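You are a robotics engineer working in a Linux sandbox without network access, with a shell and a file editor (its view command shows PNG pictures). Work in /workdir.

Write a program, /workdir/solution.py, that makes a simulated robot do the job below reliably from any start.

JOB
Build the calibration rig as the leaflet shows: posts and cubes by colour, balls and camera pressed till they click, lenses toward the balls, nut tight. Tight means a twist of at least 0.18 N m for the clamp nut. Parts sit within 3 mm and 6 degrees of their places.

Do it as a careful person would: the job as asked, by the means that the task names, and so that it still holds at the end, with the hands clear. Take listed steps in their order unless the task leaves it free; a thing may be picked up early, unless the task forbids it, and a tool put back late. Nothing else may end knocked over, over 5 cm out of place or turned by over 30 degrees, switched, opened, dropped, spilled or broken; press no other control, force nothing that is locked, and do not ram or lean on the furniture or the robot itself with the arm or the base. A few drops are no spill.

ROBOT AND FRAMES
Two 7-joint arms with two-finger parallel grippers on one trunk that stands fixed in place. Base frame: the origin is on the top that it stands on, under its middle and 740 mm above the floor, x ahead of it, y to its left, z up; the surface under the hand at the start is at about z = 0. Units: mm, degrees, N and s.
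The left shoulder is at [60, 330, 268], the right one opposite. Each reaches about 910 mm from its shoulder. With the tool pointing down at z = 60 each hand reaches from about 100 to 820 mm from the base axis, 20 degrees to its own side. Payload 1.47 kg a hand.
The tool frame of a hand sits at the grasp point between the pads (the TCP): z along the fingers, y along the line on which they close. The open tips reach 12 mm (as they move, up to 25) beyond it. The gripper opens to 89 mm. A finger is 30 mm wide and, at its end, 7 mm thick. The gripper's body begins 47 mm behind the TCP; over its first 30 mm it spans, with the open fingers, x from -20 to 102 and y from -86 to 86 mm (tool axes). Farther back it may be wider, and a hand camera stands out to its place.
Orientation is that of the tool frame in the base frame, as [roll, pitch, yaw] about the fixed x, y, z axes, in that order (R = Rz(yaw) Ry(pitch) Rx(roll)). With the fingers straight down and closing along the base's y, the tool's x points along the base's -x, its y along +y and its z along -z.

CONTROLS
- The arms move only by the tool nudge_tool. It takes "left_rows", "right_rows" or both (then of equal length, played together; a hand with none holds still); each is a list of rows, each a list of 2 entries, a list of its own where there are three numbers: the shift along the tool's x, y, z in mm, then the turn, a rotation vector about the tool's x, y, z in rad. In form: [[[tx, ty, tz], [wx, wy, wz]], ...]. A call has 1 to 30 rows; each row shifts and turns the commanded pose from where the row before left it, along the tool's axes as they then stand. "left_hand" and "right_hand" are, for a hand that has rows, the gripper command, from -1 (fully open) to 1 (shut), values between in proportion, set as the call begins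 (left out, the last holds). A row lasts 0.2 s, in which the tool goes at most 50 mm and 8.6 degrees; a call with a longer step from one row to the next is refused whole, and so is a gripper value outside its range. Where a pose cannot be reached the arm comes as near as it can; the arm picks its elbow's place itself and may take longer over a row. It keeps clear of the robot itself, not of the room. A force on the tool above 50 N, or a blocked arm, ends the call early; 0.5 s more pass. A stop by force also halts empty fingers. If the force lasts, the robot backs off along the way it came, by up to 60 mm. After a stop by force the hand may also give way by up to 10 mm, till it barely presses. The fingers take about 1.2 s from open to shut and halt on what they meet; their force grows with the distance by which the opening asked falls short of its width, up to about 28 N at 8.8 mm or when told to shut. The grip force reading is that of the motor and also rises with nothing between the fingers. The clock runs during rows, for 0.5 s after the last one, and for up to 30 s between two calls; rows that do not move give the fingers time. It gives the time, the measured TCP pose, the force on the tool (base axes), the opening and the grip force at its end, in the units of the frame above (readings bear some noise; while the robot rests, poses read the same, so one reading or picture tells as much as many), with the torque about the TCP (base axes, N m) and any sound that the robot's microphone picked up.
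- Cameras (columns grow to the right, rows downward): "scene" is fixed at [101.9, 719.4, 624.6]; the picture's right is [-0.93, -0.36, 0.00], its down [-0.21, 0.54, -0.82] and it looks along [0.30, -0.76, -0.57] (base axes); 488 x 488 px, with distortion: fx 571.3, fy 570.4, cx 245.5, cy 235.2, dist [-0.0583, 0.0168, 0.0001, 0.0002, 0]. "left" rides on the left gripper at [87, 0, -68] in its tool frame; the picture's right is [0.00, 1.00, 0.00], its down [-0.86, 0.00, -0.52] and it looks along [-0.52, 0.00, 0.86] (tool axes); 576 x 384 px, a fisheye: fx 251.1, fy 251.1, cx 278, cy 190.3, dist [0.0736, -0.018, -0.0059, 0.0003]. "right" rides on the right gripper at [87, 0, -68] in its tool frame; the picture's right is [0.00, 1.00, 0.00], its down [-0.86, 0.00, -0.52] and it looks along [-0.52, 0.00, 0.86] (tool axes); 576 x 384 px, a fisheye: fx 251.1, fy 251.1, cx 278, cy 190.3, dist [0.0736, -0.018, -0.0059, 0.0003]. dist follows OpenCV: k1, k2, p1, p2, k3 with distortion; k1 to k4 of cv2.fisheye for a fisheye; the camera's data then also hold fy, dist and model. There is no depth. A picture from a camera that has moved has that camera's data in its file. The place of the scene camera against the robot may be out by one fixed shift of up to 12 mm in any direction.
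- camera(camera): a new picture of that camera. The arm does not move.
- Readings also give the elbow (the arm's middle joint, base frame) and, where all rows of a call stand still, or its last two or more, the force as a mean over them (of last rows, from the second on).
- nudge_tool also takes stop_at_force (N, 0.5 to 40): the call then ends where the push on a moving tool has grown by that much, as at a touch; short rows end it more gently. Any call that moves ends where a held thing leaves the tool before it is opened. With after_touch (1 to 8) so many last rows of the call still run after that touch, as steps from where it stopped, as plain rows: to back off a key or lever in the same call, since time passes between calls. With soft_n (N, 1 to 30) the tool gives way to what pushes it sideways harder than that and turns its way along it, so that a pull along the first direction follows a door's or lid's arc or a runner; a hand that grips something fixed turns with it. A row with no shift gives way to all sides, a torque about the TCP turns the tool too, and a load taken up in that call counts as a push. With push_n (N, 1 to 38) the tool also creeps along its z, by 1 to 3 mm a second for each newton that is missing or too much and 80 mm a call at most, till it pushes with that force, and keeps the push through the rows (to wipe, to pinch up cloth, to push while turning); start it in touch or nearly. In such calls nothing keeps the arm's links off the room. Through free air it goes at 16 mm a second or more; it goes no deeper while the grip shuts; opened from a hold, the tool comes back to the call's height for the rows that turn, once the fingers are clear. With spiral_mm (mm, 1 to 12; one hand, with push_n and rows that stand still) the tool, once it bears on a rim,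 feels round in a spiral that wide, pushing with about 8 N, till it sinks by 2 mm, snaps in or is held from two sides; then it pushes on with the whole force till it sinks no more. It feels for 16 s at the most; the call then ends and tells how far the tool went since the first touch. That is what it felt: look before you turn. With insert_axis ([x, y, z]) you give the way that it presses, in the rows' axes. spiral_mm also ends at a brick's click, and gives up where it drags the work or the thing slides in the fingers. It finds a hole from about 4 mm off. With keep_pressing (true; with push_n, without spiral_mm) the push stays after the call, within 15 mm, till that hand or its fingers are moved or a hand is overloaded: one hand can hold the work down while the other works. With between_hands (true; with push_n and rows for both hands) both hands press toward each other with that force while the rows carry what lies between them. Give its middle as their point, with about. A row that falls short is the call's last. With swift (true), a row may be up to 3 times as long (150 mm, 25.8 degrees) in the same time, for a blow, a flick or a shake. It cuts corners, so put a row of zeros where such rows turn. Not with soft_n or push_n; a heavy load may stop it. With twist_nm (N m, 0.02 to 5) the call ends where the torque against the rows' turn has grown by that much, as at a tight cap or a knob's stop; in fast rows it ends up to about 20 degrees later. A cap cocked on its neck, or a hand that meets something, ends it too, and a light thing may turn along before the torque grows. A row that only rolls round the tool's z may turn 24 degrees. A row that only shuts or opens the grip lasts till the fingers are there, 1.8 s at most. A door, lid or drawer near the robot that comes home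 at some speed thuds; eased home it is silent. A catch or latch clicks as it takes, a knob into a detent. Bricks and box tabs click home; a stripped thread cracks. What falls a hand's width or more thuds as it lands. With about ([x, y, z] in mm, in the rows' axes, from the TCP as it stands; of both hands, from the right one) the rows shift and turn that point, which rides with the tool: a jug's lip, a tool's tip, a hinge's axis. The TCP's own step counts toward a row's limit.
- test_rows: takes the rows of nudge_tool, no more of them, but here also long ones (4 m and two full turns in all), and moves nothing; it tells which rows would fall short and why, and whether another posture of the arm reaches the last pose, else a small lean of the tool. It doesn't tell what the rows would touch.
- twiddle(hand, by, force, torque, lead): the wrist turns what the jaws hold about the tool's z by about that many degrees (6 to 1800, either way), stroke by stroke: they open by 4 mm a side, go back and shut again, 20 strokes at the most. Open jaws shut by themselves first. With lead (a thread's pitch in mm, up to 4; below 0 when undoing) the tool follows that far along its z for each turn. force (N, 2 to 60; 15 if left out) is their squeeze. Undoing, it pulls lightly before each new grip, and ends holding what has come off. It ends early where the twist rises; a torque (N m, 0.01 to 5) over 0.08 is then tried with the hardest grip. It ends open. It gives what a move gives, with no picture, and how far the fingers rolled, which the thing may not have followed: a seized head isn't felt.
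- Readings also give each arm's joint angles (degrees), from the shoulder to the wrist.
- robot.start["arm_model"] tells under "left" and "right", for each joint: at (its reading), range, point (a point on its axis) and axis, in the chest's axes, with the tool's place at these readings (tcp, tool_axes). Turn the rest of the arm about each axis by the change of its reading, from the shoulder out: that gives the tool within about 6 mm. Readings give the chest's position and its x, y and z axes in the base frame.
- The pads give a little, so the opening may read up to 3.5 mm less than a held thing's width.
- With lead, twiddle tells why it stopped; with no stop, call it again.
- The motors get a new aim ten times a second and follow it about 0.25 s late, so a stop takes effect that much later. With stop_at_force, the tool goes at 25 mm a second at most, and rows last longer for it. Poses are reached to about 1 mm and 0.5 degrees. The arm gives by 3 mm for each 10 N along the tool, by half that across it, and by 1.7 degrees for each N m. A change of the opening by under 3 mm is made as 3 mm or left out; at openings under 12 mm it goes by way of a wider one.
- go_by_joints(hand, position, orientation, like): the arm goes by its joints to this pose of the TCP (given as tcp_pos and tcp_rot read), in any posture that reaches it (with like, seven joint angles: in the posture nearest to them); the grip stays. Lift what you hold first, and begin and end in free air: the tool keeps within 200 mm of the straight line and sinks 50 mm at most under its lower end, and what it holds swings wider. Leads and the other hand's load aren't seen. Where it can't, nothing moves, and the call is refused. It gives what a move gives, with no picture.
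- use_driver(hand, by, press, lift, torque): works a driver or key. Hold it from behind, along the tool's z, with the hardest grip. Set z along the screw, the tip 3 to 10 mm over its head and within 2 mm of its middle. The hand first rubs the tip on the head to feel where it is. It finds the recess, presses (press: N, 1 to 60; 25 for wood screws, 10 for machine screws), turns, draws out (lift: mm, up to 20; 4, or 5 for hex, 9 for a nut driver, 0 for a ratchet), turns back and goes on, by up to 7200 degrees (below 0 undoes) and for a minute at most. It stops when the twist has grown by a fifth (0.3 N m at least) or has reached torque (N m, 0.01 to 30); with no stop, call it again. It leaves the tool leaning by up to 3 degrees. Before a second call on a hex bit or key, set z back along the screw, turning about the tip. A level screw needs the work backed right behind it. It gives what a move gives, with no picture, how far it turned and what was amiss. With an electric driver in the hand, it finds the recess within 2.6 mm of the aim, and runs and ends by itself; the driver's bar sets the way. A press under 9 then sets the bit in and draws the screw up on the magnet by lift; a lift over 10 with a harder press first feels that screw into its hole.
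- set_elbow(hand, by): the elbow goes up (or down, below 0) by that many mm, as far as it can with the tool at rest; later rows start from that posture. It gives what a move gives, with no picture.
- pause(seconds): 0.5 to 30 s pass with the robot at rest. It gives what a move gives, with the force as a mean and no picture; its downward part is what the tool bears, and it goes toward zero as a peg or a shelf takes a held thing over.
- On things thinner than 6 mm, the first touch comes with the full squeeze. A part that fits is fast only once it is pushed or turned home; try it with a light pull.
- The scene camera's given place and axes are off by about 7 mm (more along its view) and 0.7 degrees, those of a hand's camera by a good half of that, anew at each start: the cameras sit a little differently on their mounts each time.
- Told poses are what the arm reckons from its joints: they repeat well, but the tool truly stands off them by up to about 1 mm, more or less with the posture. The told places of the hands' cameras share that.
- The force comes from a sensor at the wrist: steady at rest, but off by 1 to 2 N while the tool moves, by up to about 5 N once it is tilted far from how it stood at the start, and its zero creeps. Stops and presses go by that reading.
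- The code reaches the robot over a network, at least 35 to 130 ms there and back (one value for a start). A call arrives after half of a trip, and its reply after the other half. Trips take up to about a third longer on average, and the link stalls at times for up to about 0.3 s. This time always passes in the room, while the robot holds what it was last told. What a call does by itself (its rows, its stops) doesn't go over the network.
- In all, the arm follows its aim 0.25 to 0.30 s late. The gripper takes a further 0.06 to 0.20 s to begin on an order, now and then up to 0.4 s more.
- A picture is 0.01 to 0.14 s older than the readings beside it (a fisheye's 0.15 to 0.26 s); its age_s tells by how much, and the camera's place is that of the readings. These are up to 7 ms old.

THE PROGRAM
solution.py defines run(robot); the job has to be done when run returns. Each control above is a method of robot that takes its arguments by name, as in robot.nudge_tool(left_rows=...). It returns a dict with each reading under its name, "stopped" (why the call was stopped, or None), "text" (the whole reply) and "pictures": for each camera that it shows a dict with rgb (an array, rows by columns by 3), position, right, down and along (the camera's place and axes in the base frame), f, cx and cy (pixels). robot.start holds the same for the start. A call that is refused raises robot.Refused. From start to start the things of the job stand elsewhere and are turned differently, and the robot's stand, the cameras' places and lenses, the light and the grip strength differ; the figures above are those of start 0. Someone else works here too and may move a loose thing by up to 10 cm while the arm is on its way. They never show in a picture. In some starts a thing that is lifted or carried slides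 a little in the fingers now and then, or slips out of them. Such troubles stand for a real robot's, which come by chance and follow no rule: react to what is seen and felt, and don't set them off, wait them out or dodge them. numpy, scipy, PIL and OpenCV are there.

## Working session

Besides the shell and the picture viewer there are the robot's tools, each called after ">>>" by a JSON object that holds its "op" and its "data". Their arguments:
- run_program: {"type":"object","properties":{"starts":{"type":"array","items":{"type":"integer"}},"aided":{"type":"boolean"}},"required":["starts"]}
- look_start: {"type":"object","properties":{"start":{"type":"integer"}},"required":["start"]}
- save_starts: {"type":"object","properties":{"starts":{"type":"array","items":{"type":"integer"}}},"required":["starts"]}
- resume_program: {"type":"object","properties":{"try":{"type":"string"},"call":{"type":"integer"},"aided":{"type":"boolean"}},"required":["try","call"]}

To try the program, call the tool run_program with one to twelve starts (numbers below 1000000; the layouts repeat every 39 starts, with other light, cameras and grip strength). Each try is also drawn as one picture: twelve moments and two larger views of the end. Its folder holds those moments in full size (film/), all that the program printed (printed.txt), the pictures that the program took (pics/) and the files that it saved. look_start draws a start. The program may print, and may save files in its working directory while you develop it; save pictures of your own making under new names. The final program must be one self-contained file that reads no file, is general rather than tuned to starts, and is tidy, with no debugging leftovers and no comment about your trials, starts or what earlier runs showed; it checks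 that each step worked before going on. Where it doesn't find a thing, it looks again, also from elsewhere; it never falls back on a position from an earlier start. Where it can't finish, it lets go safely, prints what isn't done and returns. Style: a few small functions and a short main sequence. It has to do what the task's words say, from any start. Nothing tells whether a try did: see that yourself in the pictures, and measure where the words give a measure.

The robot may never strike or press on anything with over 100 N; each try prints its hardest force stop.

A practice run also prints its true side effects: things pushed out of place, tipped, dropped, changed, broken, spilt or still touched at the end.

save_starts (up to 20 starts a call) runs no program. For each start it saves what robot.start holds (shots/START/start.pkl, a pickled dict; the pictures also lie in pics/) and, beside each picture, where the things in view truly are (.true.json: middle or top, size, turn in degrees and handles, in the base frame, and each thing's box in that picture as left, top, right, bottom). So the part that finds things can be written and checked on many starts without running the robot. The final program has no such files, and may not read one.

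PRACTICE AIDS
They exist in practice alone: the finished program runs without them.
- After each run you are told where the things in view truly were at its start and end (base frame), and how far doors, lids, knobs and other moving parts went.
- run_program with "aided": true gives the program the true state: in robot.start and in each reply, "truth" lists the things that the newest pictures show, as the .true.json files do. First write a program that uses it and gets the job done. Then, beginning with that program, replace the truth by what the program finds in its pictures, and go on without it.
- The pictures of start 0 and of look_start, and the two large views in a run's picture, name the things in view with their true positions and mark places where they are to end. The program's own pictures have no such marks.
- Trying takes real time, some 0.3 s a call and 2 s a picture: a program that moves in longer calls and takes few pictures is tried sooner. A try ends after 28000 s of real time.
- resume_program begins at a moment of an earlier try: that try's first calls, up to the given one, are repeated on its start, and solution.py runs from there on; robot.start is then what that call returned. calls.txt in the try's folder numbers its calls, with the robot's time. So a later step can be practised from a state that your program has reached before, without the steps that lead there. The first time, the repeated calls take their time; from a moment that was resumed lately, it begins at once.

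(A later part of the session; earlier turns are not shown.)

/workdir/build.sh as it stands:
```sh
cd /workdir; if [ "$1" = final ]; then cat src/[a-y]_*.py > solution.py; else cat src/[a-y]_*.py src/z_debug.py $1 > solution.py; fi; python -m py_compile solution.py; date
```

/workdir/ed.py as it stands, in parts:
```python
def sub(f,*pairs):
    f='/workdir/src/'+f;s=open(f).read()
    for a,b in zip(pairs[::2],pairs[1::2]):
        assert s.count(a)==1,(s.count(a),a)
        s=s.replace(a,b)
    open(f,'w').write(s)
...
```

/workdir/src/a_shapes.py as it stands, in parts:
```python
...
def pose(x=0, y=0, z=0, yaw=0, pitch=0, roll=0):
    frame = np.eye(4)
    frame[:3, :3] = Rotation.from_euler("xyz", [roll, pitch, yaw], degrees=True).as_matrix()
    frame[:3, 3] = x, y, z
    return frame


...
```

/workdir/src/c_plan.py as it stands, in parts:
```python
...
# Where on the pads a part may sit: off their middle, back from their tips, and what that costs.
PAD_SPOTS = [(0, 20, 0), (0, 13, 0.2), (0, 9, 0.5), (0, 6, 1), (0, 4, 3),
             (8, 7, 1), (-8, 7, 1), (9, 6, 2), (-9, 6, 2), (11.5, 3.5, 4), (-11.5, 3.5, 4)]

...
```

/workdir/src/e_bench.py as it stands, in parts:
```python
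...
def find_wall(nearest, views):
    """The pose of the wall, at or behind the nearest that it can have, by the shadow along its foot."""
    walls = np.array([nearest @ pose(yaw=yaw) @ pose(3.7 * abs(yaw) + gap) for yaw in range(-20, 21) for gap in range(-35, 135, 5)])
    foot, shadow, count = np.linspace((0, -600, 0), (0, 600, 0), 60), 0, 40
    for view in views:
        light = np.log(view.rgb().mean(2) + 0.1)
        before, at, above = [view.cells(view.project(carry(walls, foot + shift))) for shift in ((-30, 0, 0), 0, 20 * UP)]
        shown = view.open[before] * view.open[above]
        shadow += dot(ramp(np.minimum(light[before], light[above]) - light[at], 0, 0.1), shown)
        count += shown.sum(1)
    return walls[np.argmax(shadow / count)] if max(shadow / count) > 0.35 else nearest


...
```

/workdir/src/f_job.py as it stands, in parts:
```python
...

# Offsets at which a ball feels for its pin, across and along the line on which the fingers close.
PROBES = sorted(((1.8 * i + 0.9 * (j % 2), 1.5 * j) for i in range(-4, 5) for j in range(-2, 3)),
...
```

View /workdir/runs/028_start27/film.png

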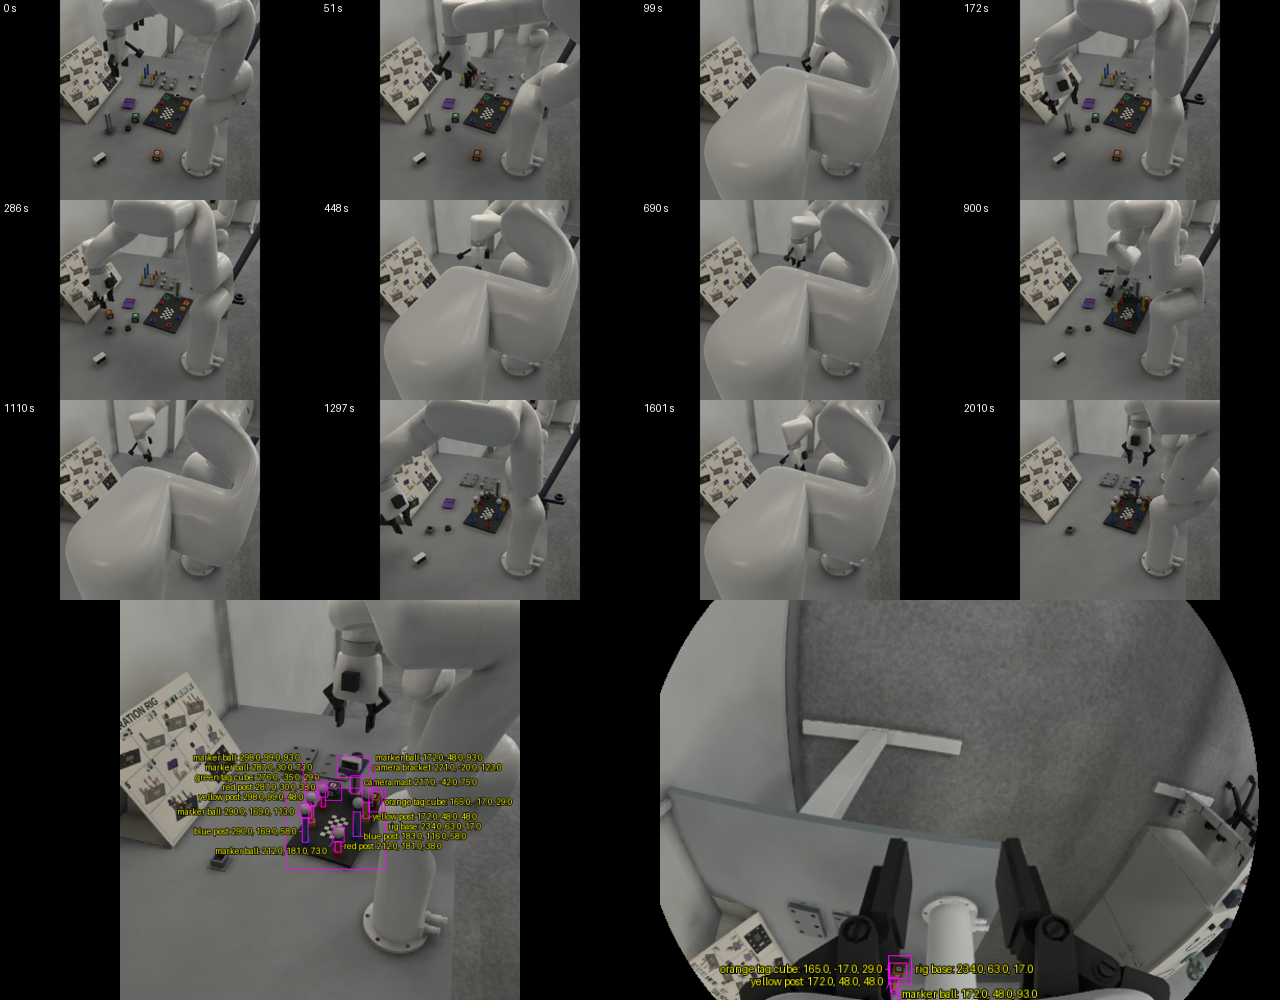

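```bash
cd /workdir && cat lg.sh; sh lg.sh 028_start26 'CAL|INSTALL ball|SEEN ball|PLAN ball|GRIP ball|AIM|FELT|INSERT ball|PRINT|BASE' | awk '/CAL/{print} /INSTALL ball 0/{p=1} /INSTALL ball 4/{p=0} p' | cut -c1-210
```

```text
# usage: sh lg.sh run [regex to keep] ; compact log
grep -v '^ *[0-9]*   #' runs/$1/log.txt | grep -E "${2:-.}" | sed -E 's/ +/ /g; s/\[ /[/g; s/ \]/]/g; s/-0\. /0 /g; s/-0\.\]/0]/g; s/\. / /g; s/\.\]/]/g; s/truth-est/T/; s/off\(tool axes\)/off/' | cut -c1-${3:-150}
 52 CAL [394 -35.3 0] [-81.9 0 0] mount [3.7 2.9 -0.8] [0.1 -0.3 -0.1] ['0.67', '0.70', '0.72']
 114 CAL [393.6 -35.5 0] [-82 0 0] mount [4.8 -0.8 3.1] [0.2 -0.6 0] ['0.68', '0.71', '0.66']
 923 INSTALL ball 0 call 368 MB 301 cpu 101
 936 SEEN ball [250 -32.2 9.1] [108.9 -81.2 0] 0.36 T [-1.9 -0.6 -1.2] yaw 32.0 tilt 77
 937 PLAN ball right seated cost 5.9 w 24.1 tilts 31 50 hold [-8 0 17.9]
 963 GRIP ball foot [0.2 0.4 0] rot [0.1 -0.1 -0.2] 0.08->0.17 T [1.7 1 0.2] yaw -155.0 tilt 14
 963 BASE moved [-0.6 -1.1] [393.7 -36 0] [-82.2 0 0] 0.31
 963 AIM [0 0.1 0] [0 0 0]
1064 FELT probes 23 [-1.8 3] h 1.6
1080 INSERT ball True off [4.2 1.4 1.3] dz -4.1 F [-1.9, -0.5, 28.8] click
1084 INSTALL ball 1 call 450 MB 301 cpu 104
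1093 SEEN ball [202.3 -234 8.1] [173 -77.1 0] 0.38 T [-0.1 0.4 -1.5] yaw 84.0 tilt 77
1094 PLAN ball right seated cost 5.3 w 24.1 tilts 37 40 hold [8 0 17.9]
1115 GRIP ball foot [0.3 0.6 -0.4] rot [0 -0.1 0.1] 0.38->0.54 T [-0.2 -0.3 -1.4] yaw -157.0 tilt 1
1126 BASE moved [-0.2 0] [393.5 -36 0] [-81.9 0 0] 0.23
1126 AIM [0 0 0] [0 0 0]
1132 GRIP ball foot [0.4 0 -0.6] rot [0 0 0] 0.52->0.54 T [0 0.7 -1.7] yaw 68.0 tilt 1
1132 AIM [0 0 0] [0 0 0]
1139 FELT probes 1 [0 0] h 2.5
1143 INSERT ball True off [0.3 -0.8 -0.7] dz 0.8 F [-0.8, 0.5, 6.7] click
1145 INSTALL ball 2 call 490 MB 301 cpu 107
1168 SEEN ball [336.2 -378.6 7.3] [-14.7 -76.2 0] 0.49 
1176 PLAN ball right VIA [191.2 -13.8 7.5] [-37.6 29.2 -75.1] cost 10.1 w 33.2 tilts 11 11 hold [9 4.5 18.5]
1249 SEEN ball [191.7 -15.9 7.9] [-135.2 -76 0] 0.45 
1250 PLAN ball left seated cost 4.7 w 24.1 tilts 26 50 hold [-8 0 17.9]
1271 PRINT ball: it slipped out of the fingers
1358 SEEN ball [349.2 150.2 7.9] [62.9 -76.2 0] 0.52 
1397 SEEN ball [349.5 150.2 8] [62.6 -75.8 0] 0.54 
1404 PLAN ball left VIA [218.8 -43.8 7.5] [52.4 29.2 -75.1] cost 8.0 w 33.2 tilts 1 1 hold [0 4.5 15.5]
1476 SEEN ball [220.1 -44.6 7.5] [-43.5 -76.7 0] 0.55 
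1476 PLAN ball right seated cost 4.6 w 24.1 tilts 37 40 hold [8 0 17.9]
1500 GRIP ball foot [1 0.3 0.5] rot [0.1 0 0] 0.23->0.36 
1500 BASE moved [0.5 0.3] [394 -35.7 0] [-82 0 0] 0.30
1500 AIM [0 0 0] [0 0 0]
1608 FELT probes 23 [-1.8 3] h 1.2
1631 INSERT ball True off [-1.5 4 3.5] dz -3.7 F [1.7, 1.2, 28.3] click
1635 INSTALL ball 3 call 738 MB 315 cpu 163
1671 SEEN ball [178.9 -240.2 7.3] [41.1 -76.2 0] 0.39 T [-0.9 -0.1 -1.1] yaw -50.0 tilt 77
1676 PLAN ball right VIA [140.5 -90 7.5] [0 77 0] cost 10.2 w 24.1 tilts 24 23 hold [8 0 17.9]
1737 SEEN ball [139.4 -87.7 8] [-177.4 -78.2 0] 0.49 T [0.5 0.9 -1] yaw 85.0 tilt 76
1738 PLAN ball right seated cost 4.7 w 24.1 tilts 38 40 hold [8 0 17.9]
1761 GRIP ball foot [-0.3 0.6 -0.7] rot [0 -0.1 0.1] 0.29->0.45 T [-0.6 -0.2 0.2] yaw 155.0 tilt 3
1761 BASE moved [-0.2 0.7] [393.8 -35 0] [-81.8 0 0] 0.49
1761 AIM [0 0 0] [0 0 0]
1768 FELT probes 1 [0 0] h 1.1
1774 INSERT ball True off [-0.1 0.3 1] dz -0.9 F [-2.7, -0.2, 10.8] click
```

```bash
cd /workdir && grep -h -B3 -A1 "PRINT" runs/028_start24/log.txt | cut -c1-260 | head -30; echo; grep -h -B2 -A0 "PRINT" runs/028_start12/log.txt | cut -c1-220; grep "PLAN ball" runs/028_start12/log.txt runs/028_start24/log.txt | cut -c1-200
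```

```text
 502   #156 move<travel<reach_one<deliver r t287 [180.7, -18.9, 101.9] [-180.0, 19.7, 29.5] F [0.4, -0.4, -0.2] w 0.0 J [53, -2, 10, 140, 13, 59, 25] STOP stopped in row 5 (right hand): the held thing left the tool; the commanded pose is now the 
 503   #157 set_opening<let_go r t288 [180.8, -18.8, 101.8] [179.9, 19.8, 29.5] F [0.1, 0.0, 0.1] w 53.3 J [53, -2, 10, 140, 13, 59, 25]  
 504   #158 move<let_go r t290 [180.2, -19.1, 147.2] [180.0, 19.7, 29.5] F [0.3, 0.0, -0.4] w 53.3 J [52, -7, 10, 137, 12, 67, 26]  
 504 PRINT green cube: it slipped out of the fingers
 506   #159 move<travel<reach_one<look_at r t292 [215.3, 40.7, 154.3] [-179.8, 15.9, 60.0] F [0.2, -0.2, -0.4] w 53.3 J [54, 5, 12, 122, 1, 69, 6]  
--
1101   #482 move<travel<pick r t869 [250.1, -299.1, 156.1] [-179.7, 33.3, -23.8] F [-0.1, -0.5, 0.2] w 30.7 J [4, -23, -8, 152, 9, 82, 18]  
1102   #483 move<travel<pick r t872 [162.4, -275.2, 97.9] [-179.9, 44.0, -5.3] F [0.1, -0.5, 0.5] w 30.7 J [12, -18, -4, 163, 9, 78, 9]  right hand out of reach, approached as far as the arm can: row 9 (row 9: the arm would meet the robot's body; short by 21.0
1103   #484 move<step_aside<travel<pick r t873 [181.1, -265.5, 97.8] [-179.9, 43.8, -5.4] F [0.1, -0.3, 0.5] w 30.7 J [13, -14, -3, 159, 10, 78, 10]  
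1103 PRINT ball: the arm didn't get there: out of reach
1114   #485 move<travel<reach_one<look_at r t881 [212.6, -242.2, 165.1] [179.9, 16.1, 30.0] F [0.0, -0.4, 0.1] w 30.7 J [24, -45, 5, 162, 3, 79, -3]  
--
2001 INSERT camera True off(tool axes) [ 2.3 -0.2 -0.3] dz 0.3 F [6.9, 2.8, 26.2] click
2004   #786 set_opening<let_go<put_in<move_part l t1600 [212.7, -140.6, 158.0] [179.7, 1.3, 1.2] F [0.0, 1.6, 1.1] w 62.0 J [54, 10, 18, 118, -2, 53, 74]  
2004   #787 move<let_go<put_in<move_part l t1601 [206.9, -136.3, 186.2] [-179.5, 2.5, 0.7] F [-0.3, 1.6, 1.0] w 62.0 J [54, 7, 18, 115, 0, 59, 73]  
2004 PRINT Done: the rig is built.
2005   #788 move<_run_code l t1602 [206.5, -136.7, 259.7] [-179.5, 2.5, 0.7] F [-0.3, 1.6, 0.6] w 62.0 J [53, 4, 19, 107, 1, 70, 72]  

1308   #622 PIC 89 look_at<inspect<move_part
1314 SEEN ball [  96.2 -256.     6.9] [-133.5  -74.8    0. ] 0.34 truth-est [ 0.8  0.5 -1.1] yaw 139.0 tilt 77
1321 PRINT ball: no grip reaches it
--
1979   #842 set_opening<let_go<put_in<move_part l t1597 [325.7, 87.2, 157.4] [179.8, 1.0, -90.0] F [0.6, -0.5, 0.3] w 62.0 J [36, -15, 7, 145, 2, 51, -49]  
1980   #843 move<let_go<put_in<move_part l t1598 [322.2, 95.5, 183.5] [178.4, 2.2, -90.0] F [0.7, -0.6, 0.2] w 62.0 J [36, -18, 6, 142, 2, 58, -49]  
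1980 PRINT Done: the rig is built.
runs/028_start12/log.txt: 888 PLAN ball right seated cost 5.6 w 24.1 tilts 17 60 hold [ 8.  -0.  17.9]
runs/028_start12/log.txt: 936 PLAN ball right seated cost 1.3 w 24.1 tilts 10 10 hold [-0.  -0.  15.9]
runs/028_start12/log.txt: 992 PLAN ball left seated cost 0.8 w 24.1 tilts 0 0 hold [ 0.  -0.  11.9]
runs/028_start12/log.txt:1056 PLAN ball right seated cost 4.9 w 24.1 tilts 37 40 hold [ 8.  -0.  17.9]
runs/028_start12/log.txt:1140 PLAN ball right VIA [146.2  16.2   7.5] [-37.6  29.2 -75.1] cost 9.1 w 33.2 tilts 3 1 hold [ 8.   4.5 17.5]
runs/028_start12/log.txt:1213 PLAN ball left seated cost 4.7 w 24.1 tilts 25 50 hold [-8.  -0.  17.9]
runs/028_start12/log.txt:1372 PLAN ball right seated cost 7.3 w 24.1 tilts 33 40 hold [ 0.  -0.  20.9]
runs/028_start24/log.txt:1026 PLAN ball right seated cost 5.2 w 24.1 tilts 26 50 hold [-8.  -0.  17.9]
runs/028_start24/log.txt:1095 PLAN ball right seated cost 61.3 w 24.1 tilts 44 30 hold [ 9.  -0.  18.9]
runs/028_start24/log.txt:1133 PLAN ball right seated cost 28.5 w 24.1 tilts 34 40 hold [ 0.  -0.  20.9]
runs/028_start24/log.txt:1188 PLAN ball right seated cost 6.0 w 24.1 tilts 36 40 hold [ 8.  -0.  17.9]
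runs/028_start24/log.txt:1248 PLAN ball right seated cost 0.6 w 24.1 tilts 0 0 hold [ 0.  -0.  11.9]
runs/028_start24/log.txt:1296 PLAN ball right seated cost 4.5 w 24.1 tilts 36 40 hold [ 8.  -0.  17.9]
runs/028_start24/log.txt:1350 PLAN ball right seated cost 0.5 w 24.1 tilts 0 0 hold [ 0.  -0.  11.9]
```

```bash
cd /workdir && sh lg.sh 028_start12 'INSTALL ball|SEEN ball|PLAN ball|GRIP ball|FELT|INSERT ball|PRINT' | tail -12; sh lg.sh 028_start24 'INSTALL ball|SEEN ball|PLAN ball|GRIP ball|FELT|INSERT ball|PRINT' | sed -n 7,20p; cat q1.py
```

```text
1260 INSERT ball True off [-0.6 0.5 2] dz -0.8 F [-0.1, -1.2, 9.6] click
1263 INSTALL ball 5 call 597 MB 325 cpu 134
1314 SEEN ball [96.2 -256 6.9] [-133.5 -74.8 0] 0.34 T [0.8 0.5 -1.1] yaw 139.0 tilt 77
1321 PRINT ball: no grip reaches it
1364 SEEN ball [96.3 -255.3 6.7] [-134.2 -72.6 0] 0.35 T [0.7 -0.1 -1.3] yaw 139.0 tilt 77
1372 PLAN ball right seated cost 7.3 w 24.1 tilts 33 40 hold [0 0 20.9]
1401 GRIP ball foot [0.8 -0.2 0.3] rot [0 0 0] 0.15->0.33 T [-1.2 0.5 -0.7] yaw -164.0 tilt 4
1412 FELT probes 2 [-1.8 0] h 2.0
1419 INSERT ball True off [1.5 0.2 1.8] dz -0.4 F [-1.7, -0.4, 11.9] click
1641 FELT probes 3 [1.8 0] h 6.5
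1955 FELT probes 1 [0 0] h 0.3
1980 PRINT Done: the rig is built.
1025 SEEN ball [340.8 -253 7.3] [66.7 -76.2 0] 0.36 T [-0.2 -1.6 -1.1] yaw -23.0 tilt 77
1026 PLAN ball right seated cost 5.2 w 24.1 tilts 26 50 hold [-8 0 17.9]
1050 GRIP ball foot [0.3 0.6 0.1] rot [0.1 0.3 -0.1] 0.35->0.47 T [-1.3 0.1 -0.4] yaw 0.0 tilt 1
1059 FELT probes 1 [0 0] h 1.0
1063 INSERT ball True off [0.5 0.3 0.7] dz -0.8 F [-0.2, -1.7, 8.1] click
1066 INSTALL ball 1 call 473 MB 299 cpu 123
1088 SEEN ball [136.4 -272.9 7] [174.6 -74 0] 0.38 T [1 0.7 -1.4] yaw 84.0 tilt 77
1095 PLAN ball right seated cost 61.3 w 24.1 tilts 44 30 hold [9 0 18.9]
1103 PRINT ball: the arm didn't get there: out of reach
1121 SEEN ball [137 -272.7 7.4] [174.1 -74.3 0] 0.34 T [0.4 0.7 -1.8] yaw 84.0 tilt 77
1133 PLAN ball right seated cost 28.5 w 24.1 tilts 34 40 hold [0 0 20.9]
1157 GRIP ball foot [0.6 -0.1 0.2] rot [0 0 0] 0.20->0.26 T [-0.1 -0.5 -0.9] yaw -149.0 tilt 3
1168 FELT probes 2 [-1.8 0] h 0.9
1172 INSERT ball True off [1 0.8 1.9] dz -0.8 F [-1.5, -0.7, 10.3] click
from k1 import *
for r,kind,xy in (('025_start24','ball',(152,-274)),('025_start24','ball',(116,-466)),('023_start12','ball',(107,-245)),('023_start14','ball',(67,-225)),('023_start13','ball',(162,-284)),('025_start20','ball',(155,-257)),('025_start30','camera',(649,303))):
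    d='runs/'+r;E=pickle.load(open(d+'/ev.pkl','rb'));k=K[kind]
    e=[e for e in E if e['what']=='seen' and e['kind']==kind and norm(k.shape.centre(e['frame'])[:2]-xy)<8][0];b=mkbench(e['state']);b.wall=pose(795);o=[]
    for n in range(3):
        p=plan_move(k,b.loose[k][0],b.base@k.seats[b.missing(k)[0]],b.without_next(k),['right','left']);g=p.source@p.grip;b.failed.append(g)
        o.append('%s %s %.1f w%.0f tilt%.0f yaw%.0f r%.0f'%(p.hand[0],'seat' if p.seated else 'via',p.cost,p.width,angle(g[:3,2],-UP),yaw_of(g),norm((carry(g,hand_points(p.width,PLAY))-SHOULDER['right'])[:,:2]).min()))
    print(r[9:],xy,' | '.join(o))
```

```bash
cd /workdir && cat inslog.py; python inslog.py 'runs/028_start26' ball 6 10 | cut -c1-600; python inslog.py '028_start26' ball 6 10 | cut -c1-900
```

```text
import sys,re,glob
kind,depth=sys.argv[2],float(sys.argv[3])
for d in sorted(glob.glob('runs/%s/log.txt'%sys.argv[1])):
    o=[];on=False
    for l in open(d):
        if 'INSTALL' in l: on=kind in l
        if not on: continue
        m=re.search(r't\d+ \[(\S+), (\S+), (\S+)\].*F \[\S+, \S+, (\S+)\]',l)
        if 'settle<insert' in l: z0=float(m[3])-depth-6;p=m
        elif 'sink_in' in l and m: o.append('%s%.1f(%.1f,%.1f)'%('s' if 'move<' not in l else 't',float(m[3])-z0,float(m[1])-float(p[1]),float(m[2])-float(p[2]))+'C'*('heard' in l))
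        elif ('move<feel' in l or 'move<probe' in l) and m and float(m[3])-z0<depth+1.5: o.append('f%.1f'%(float(m[3])-z0)+'C'*('heard' in l))
        elif 'move<press' in l and m and 'heard' in l: o.append('C%.1f'%(float(m[3])-z0))
        elif 'SEATED' in l: o.append(re.sub(' +',' ',l.split(kind)[1].split('truth')[0].strip()))
        elif 'INSERT' in l and 'False' in l: o.append('MISS')
    if o: print(d[5:-8].replace('_start',':'),' '.join(o[:int(sys.argv[4])]))
028:26 f6.1 f6.0 f6.5 f6.4 f5.9 f6.2 f6.2 f5.8 f6.5 f6.4
```

```bash
cd /workdir && python inslog.py '028_start26' ball 6 100 | cut -c1-900; python inslog.py '028_*' ball 6 100 | grep -v ':26' | cut -c1-300; cat p1.py; cat k1.py
```

```text
028:26 f6.1 f6.0 f6.5 f6.4 f5.9 f6.2 f6.2 f5.8 f6.5 f6.4 f5.5 f6.5 f6.2 f5.5 f6.4 f6.0 f5.4 f6.6 f6.3 f6.5 f4.2 f6.3 f1.2 C-4.5 f3.4 C1.7 f6.2 f6.2 f6.1 f6.6 f5.8 f6.5 f5.6 f6.3 f6.1 f6.5 f5.7 f6.3 f5.7 f6.1 f5.8 f6.2 f5.9 f6.4 f5.9 f6.4 f5.4 f6.4 f1.5 C-3.4 f0.6 C-1.4 f0.4 C-0.9 f0.4 C-1.2
028:12 f1.4 C-0.3 f1.6 C-1.1 f1.2 C-0.3 f3.1 C1.7 f5.7 f6.2 f0.8 C-1.2 f6.9 f1.6 C-0.8
028:24 f1.5 C-0.3 f7.2 f1.5 C-0.2 f1.7 C-0.1 f0.6 C-1.7 f1.7 C-0.1 f2.4 C-1.2
028:27 f1.9 C-1.1 f0.8 C-1.4 f1.5 C0.2 f0.4 C-1.6 f1.0 C-0.9 f1.6 C0.2
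028:30 f5.8 f1.7 C-1.4 f1.3 C-0.7 f1.1 C-0.3 f7.2 f-0.1 C-1.6 f0.3 C-1.2 f6.8 f2.2 C-0.5
028:31 f7.1 f7.2 f7.2 f7.1 f7.2 f7.0 f1.5 C0.0 f0.2 C-1.2 f1.8 C0.1 f1.0 C-1.0 f1.1 C-0.5 f-0.1 C-2.6
028:32 f0.3 C-1.3 f2.3 C0.2 f3.4 C-1.0 f1.7 C0.5 f6.4 f0.6 C-0.5 f1.6 C-0.8
028:33 f1.5 C-0.9 f0.5 C-1.3 f1.0 C-1.1 f1.8 C-0.5 f1.5 C0.3 f1.3 C-1.0
028:34 f1.2 C-1.1 f2.6 C-1.0 f1.5 C-0.9 f1.5 C0.0 f1.0 C-0.8 f0.8 C-0.8
028:36 f1.3 C-1.0 f1.4 C-0.8 f2.3 C0.0 f1.8 C-1.1 f7.3 f1.1 C-1.9 f0.6 C-1.3
from k1 import *
ims=[]
for r,kind,n in (('025_start24','ball',-1),('025_start30','camera',0)):
    d='runs/'+r;M=load(d);e=[e for e in pickle.load(open(d+'/ev.pkl','rb')) if e['what']=='seen' and e['kind']==kind][n]
    for m in M[e['pic']-1:e['pic']+1]: ims.append(draw(mkview(m),[(K[kind].shape,e['frame'])],1))
mont(ims,'tmp/a.png',2)
from g1 import *
NM = {'mast': 'camera mast', 'orange cube': 'orange tag cube', 'green cube': 'green tag cube', 'ball': 'marker ball', 'bracket': 'camera bracket', 'nut': 'clamp nut', 'camera': 'stereo camera'}
def bb(k,T): c=carry(T,k.shape.corners);return (c.min(0)+c.max(0))/2
def things(ms,kind):
    o={}
    for m in ms:
        for t in m['truth'] or []:
            if t['name']==NM.get(kind,kind):
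                o={k:v for k,v in o.items() if norm(np.subtract(k,t['centre']))>4};o[tuple(t['centre'])]=t
    return list(o.values())
def cases(what,kind,runs='02*'):
    for d in sorted(glob.glob('runs/'+runs)):
        try: E=pickle.load(open(d+'/ev.pkl','rb'));M=load(d)
        except Exception: continue
        st=None
        for e in E:
            st=e.get('state',st)
            if e['what']!=what or kind not in e['kind'] or 'file' not in M[e['pic']]: continue
            k=K[e['kind']];e['st']=st
            if what=='measure':
                ms=M[e['pic']-e['n']+1:e['pic']+1];T=sorted(things(ms,e['kind']),key=lambda t:norm(t['centre']-e['centre']))
                t=T[0] if T and norm(T[0]['centre']-e['centre'])<45 else None
            else:
                ms=M[e['first']:e['pic']+1];b=mkbench(st)
                T=[t for t in things(ms,e['kind']) if all(norm(bb(k,f)-t['centre'])>9 for f in b.frames(k))];t=T[0] if T else None
            yield d[5:].replace('start','')+':%d'%e['pic'],k,e,ms,t
def err(k,f,t):
    if t is None: return 'no truth' + (' GHOST' if f is not None else '')
    s='%s t%d '%(np.int_(t['centre']).tolist(),t['tilt'])
    if f is None: return s+'NONE'
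    d=norm(bb(k,f)-t['centre']);a=angle(f[:3,2],UP)
    return s+'d%.0f t%.0f'%(d,a)+(' BAD' if d>4 or abs(a-t['tilt'])>12 else '')
if __name__=='__main__':
    for what in ('look_for','measure'):
        print(what,'; '.join(n[4:]+' '+k.name[0]+err(k,e['frame'],t).replace(', ',',') for n,k,e,ms,t in cases(what,sys.argv[1]) if what=='look_for' or e['upset'] and (t is None or t['tilt'] or 'BAD' in err(k,e['frame'],t))))
```

```bash
cd /workdir && cat ed.py && python - <<'E'
from ed import *
sub('src/c_plan.py','''PAD_SPOTS = [(0, 20, 0), (0, 13, 0.2), (0, 9, 0.5), (0, 6, 1), (0, 4, 3),
''','''PAD_SPOTS = [(0, 20, 0), (0, 13, 0.2), (0, 9, 0.5), (0, 6, 1), (0, 4, 3), (3, 4.5, 3), (-3, 4.5, 3),
''')
sub('src/f_job.py','# Offsets at which a ball feels for its pin, across and along the line on which the fingers close.','# Offsets at which a part feels for its seat, across and along the line on which the fingers close.')
E
sh build.sh; awk 'length>130{print FILENAME": "FNR": "length}' src/[a-y]*.py; OMP_NUM_THREADS=1 timeout 500 python q1.py
```

```text
def sub(f,*pairs):
    f='/workdir/src/'+f;s=open(f).read()
    for a,b in zip(pairs[::2],pairs[1::2]):
        assert s.count(a)==1,(s.count(a),a)
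        s=s.replace(a,b)
    open(f,'w').write(s)
def between(f,a,b,new):
    f='/workdir/src/'+f;s=open(f).read();i=s.index(a);j=s.index(b,i+1) if b else len(s)
    open(f,'w').write(s[:i]+new+s[j:])
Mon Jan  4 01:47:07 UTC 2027
src/e_bench.py: 95: 132
24 (152, -274) r seat 60.8 w24 tilt35 yaw-7 r77 | r seat 85.7 w24 tilt45 yaw-7 r79 | r seat 110.0 w24 tilt35 yaw-7 r76
24 (116, -466) r seat 6.2 w24 tilt36 yaw-153 r87 | r via 9.8 w33 tilt20 yaw-63 r127 | r via 20.8 w30 tilt30 yaw-14 r106
12 (107, -245) r seat 62.9 w24 tilt45 yaw49 r78 | r seat 92.9 w24 tilt45 yaw49 r78 | r seat 122.9 w24 tilt45 yaw49 r78
14 (67, -225) r via 10.7 w33 tilt31 yaw95 r81 | r via 27.4 w33 tilt30 yaw101 r87 | r via 50.8 w33 tilt31 yaw95 r80
13 (162, -284) r via 9.5 w33 tilt35 yaw42 r85 | r via 19.2 w30 tilt40 yaw-1 r84 | r via 31.9 w33 tilt31 yaw52 r87
20 (155, -257) r seat 5.1 w24 tilt37 yaw33 r101 | r via 18.7 w30 tilt31 yaw67 r86 | r via 19.5 w30 tilt31 yaw-2 r83
30 (649, 303) l via 4.1 w28 tilt20 yaw81 r833 | l via 19.9 w28 tilt20 yaw81 r841 | l via 35.5 w28 tilt20 yaw81 r829Traceback (most recent call last):
  File "<stdin>", line 2, in <module>
  File "/workdir/ed.py", line 2, in sub
    f='/workdir/src/'+f;s=open(f).read()
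                          ~~~~^^^
FileNotFoundError: [Errno 2] No such file or directory: '/workdir/src/src/c_plan.py'
```

```bash
cd /workdir && python - <<'E'
from ed import *
sub('c_plan.py','''PAD_SPOTS = [(0, 20, 0), (0, 13, 0.2), (0, 9, 0.5), (0, 6, 1), (0, 4, 3),
''','''PAD_SPOTS = [(0, 20, 0), (0, 13, 0.2), (0, 9, 0.5), (0, 6, 1), (0, 4, 3), (3, 4.5, 3), (-3, 4.5, 3),
''')
sub('f_job.py','# Offsets at which a ball feels for its pin, across and along the line on which the fingers close.','# Offsets at which a part feels for its seat, across and along the line on which the fingers close.')
sub('e_bench.py','''    walls = np.array([nearest @ pose(yaw=yaw) @ pose(3.7 * abs(yaw) + gap) for yaw in range(-20, 21) for gap in range(-35, 135, 5)])
''','''    walls = nearest @ [pose(yaw=yaw) @ pose(3.7 * abs(yaw) + gap) for yaw in range(-20, 21) for gap in range(-35, 135, 5)]
''')
E
sh build.sh; awk 'length>130{print FILENAME": "FNR": "length}' src/[a-y]*.py; OMP_NUM_THREADS=1 timeout 500 python q1.py
```

```text
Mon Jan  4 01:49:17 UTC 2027
24 (152, -274) r seat 7.7 w24 tilt35 yaw-7 r82 | r seat 37.7 w24 tilt35 yaw-7 r82 | r seat 67.7 w24 tilt35 yaw-7 r82
24 (116, -466) r seat 6.2 w24 tilt36 yaw-153 r87 | r via 9.8 w33 tilt20 yaw-63 r127 | r via 20.8 w30 tilt30 yaw-14 r106
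12 (107, -245) r seat 7.3 w24 tilt35 yaw49 r82 | r seat 37.3 w24 tilt35 yaw49 r82 | r seat 67.3 w24 tilt35 yaw49 r82
14 (67, -225) r via 10.7 w33 tilt31 yaw95 r81 | r via 27.4 w33 tilt30 yaw101 r87 | r via 50.8 w33 tilt31 yaw95 r80
13 (162, -284) r via 9.5 w33 tilt35 yaw42 r85 | r via 16.7 w30 tilt30 yaw-2 r88 | r via 31.4 w33 tilt31 yaw52 r87
20 (155, -257) r seat 5.1 w24 tilt37 yaw33 r101 | r via 18.7 w30 tilt31 yaw67 r86 | r via 19.5 w30 tilt31 yaw-2 r83
30 (649, 303) l via 4.1 w28 tilt20 yaw81 r833 | l via 19.9 w28 tilt20 yaw81 r841 | l via 35.5 w28 tilt20 yaw81 r829
```

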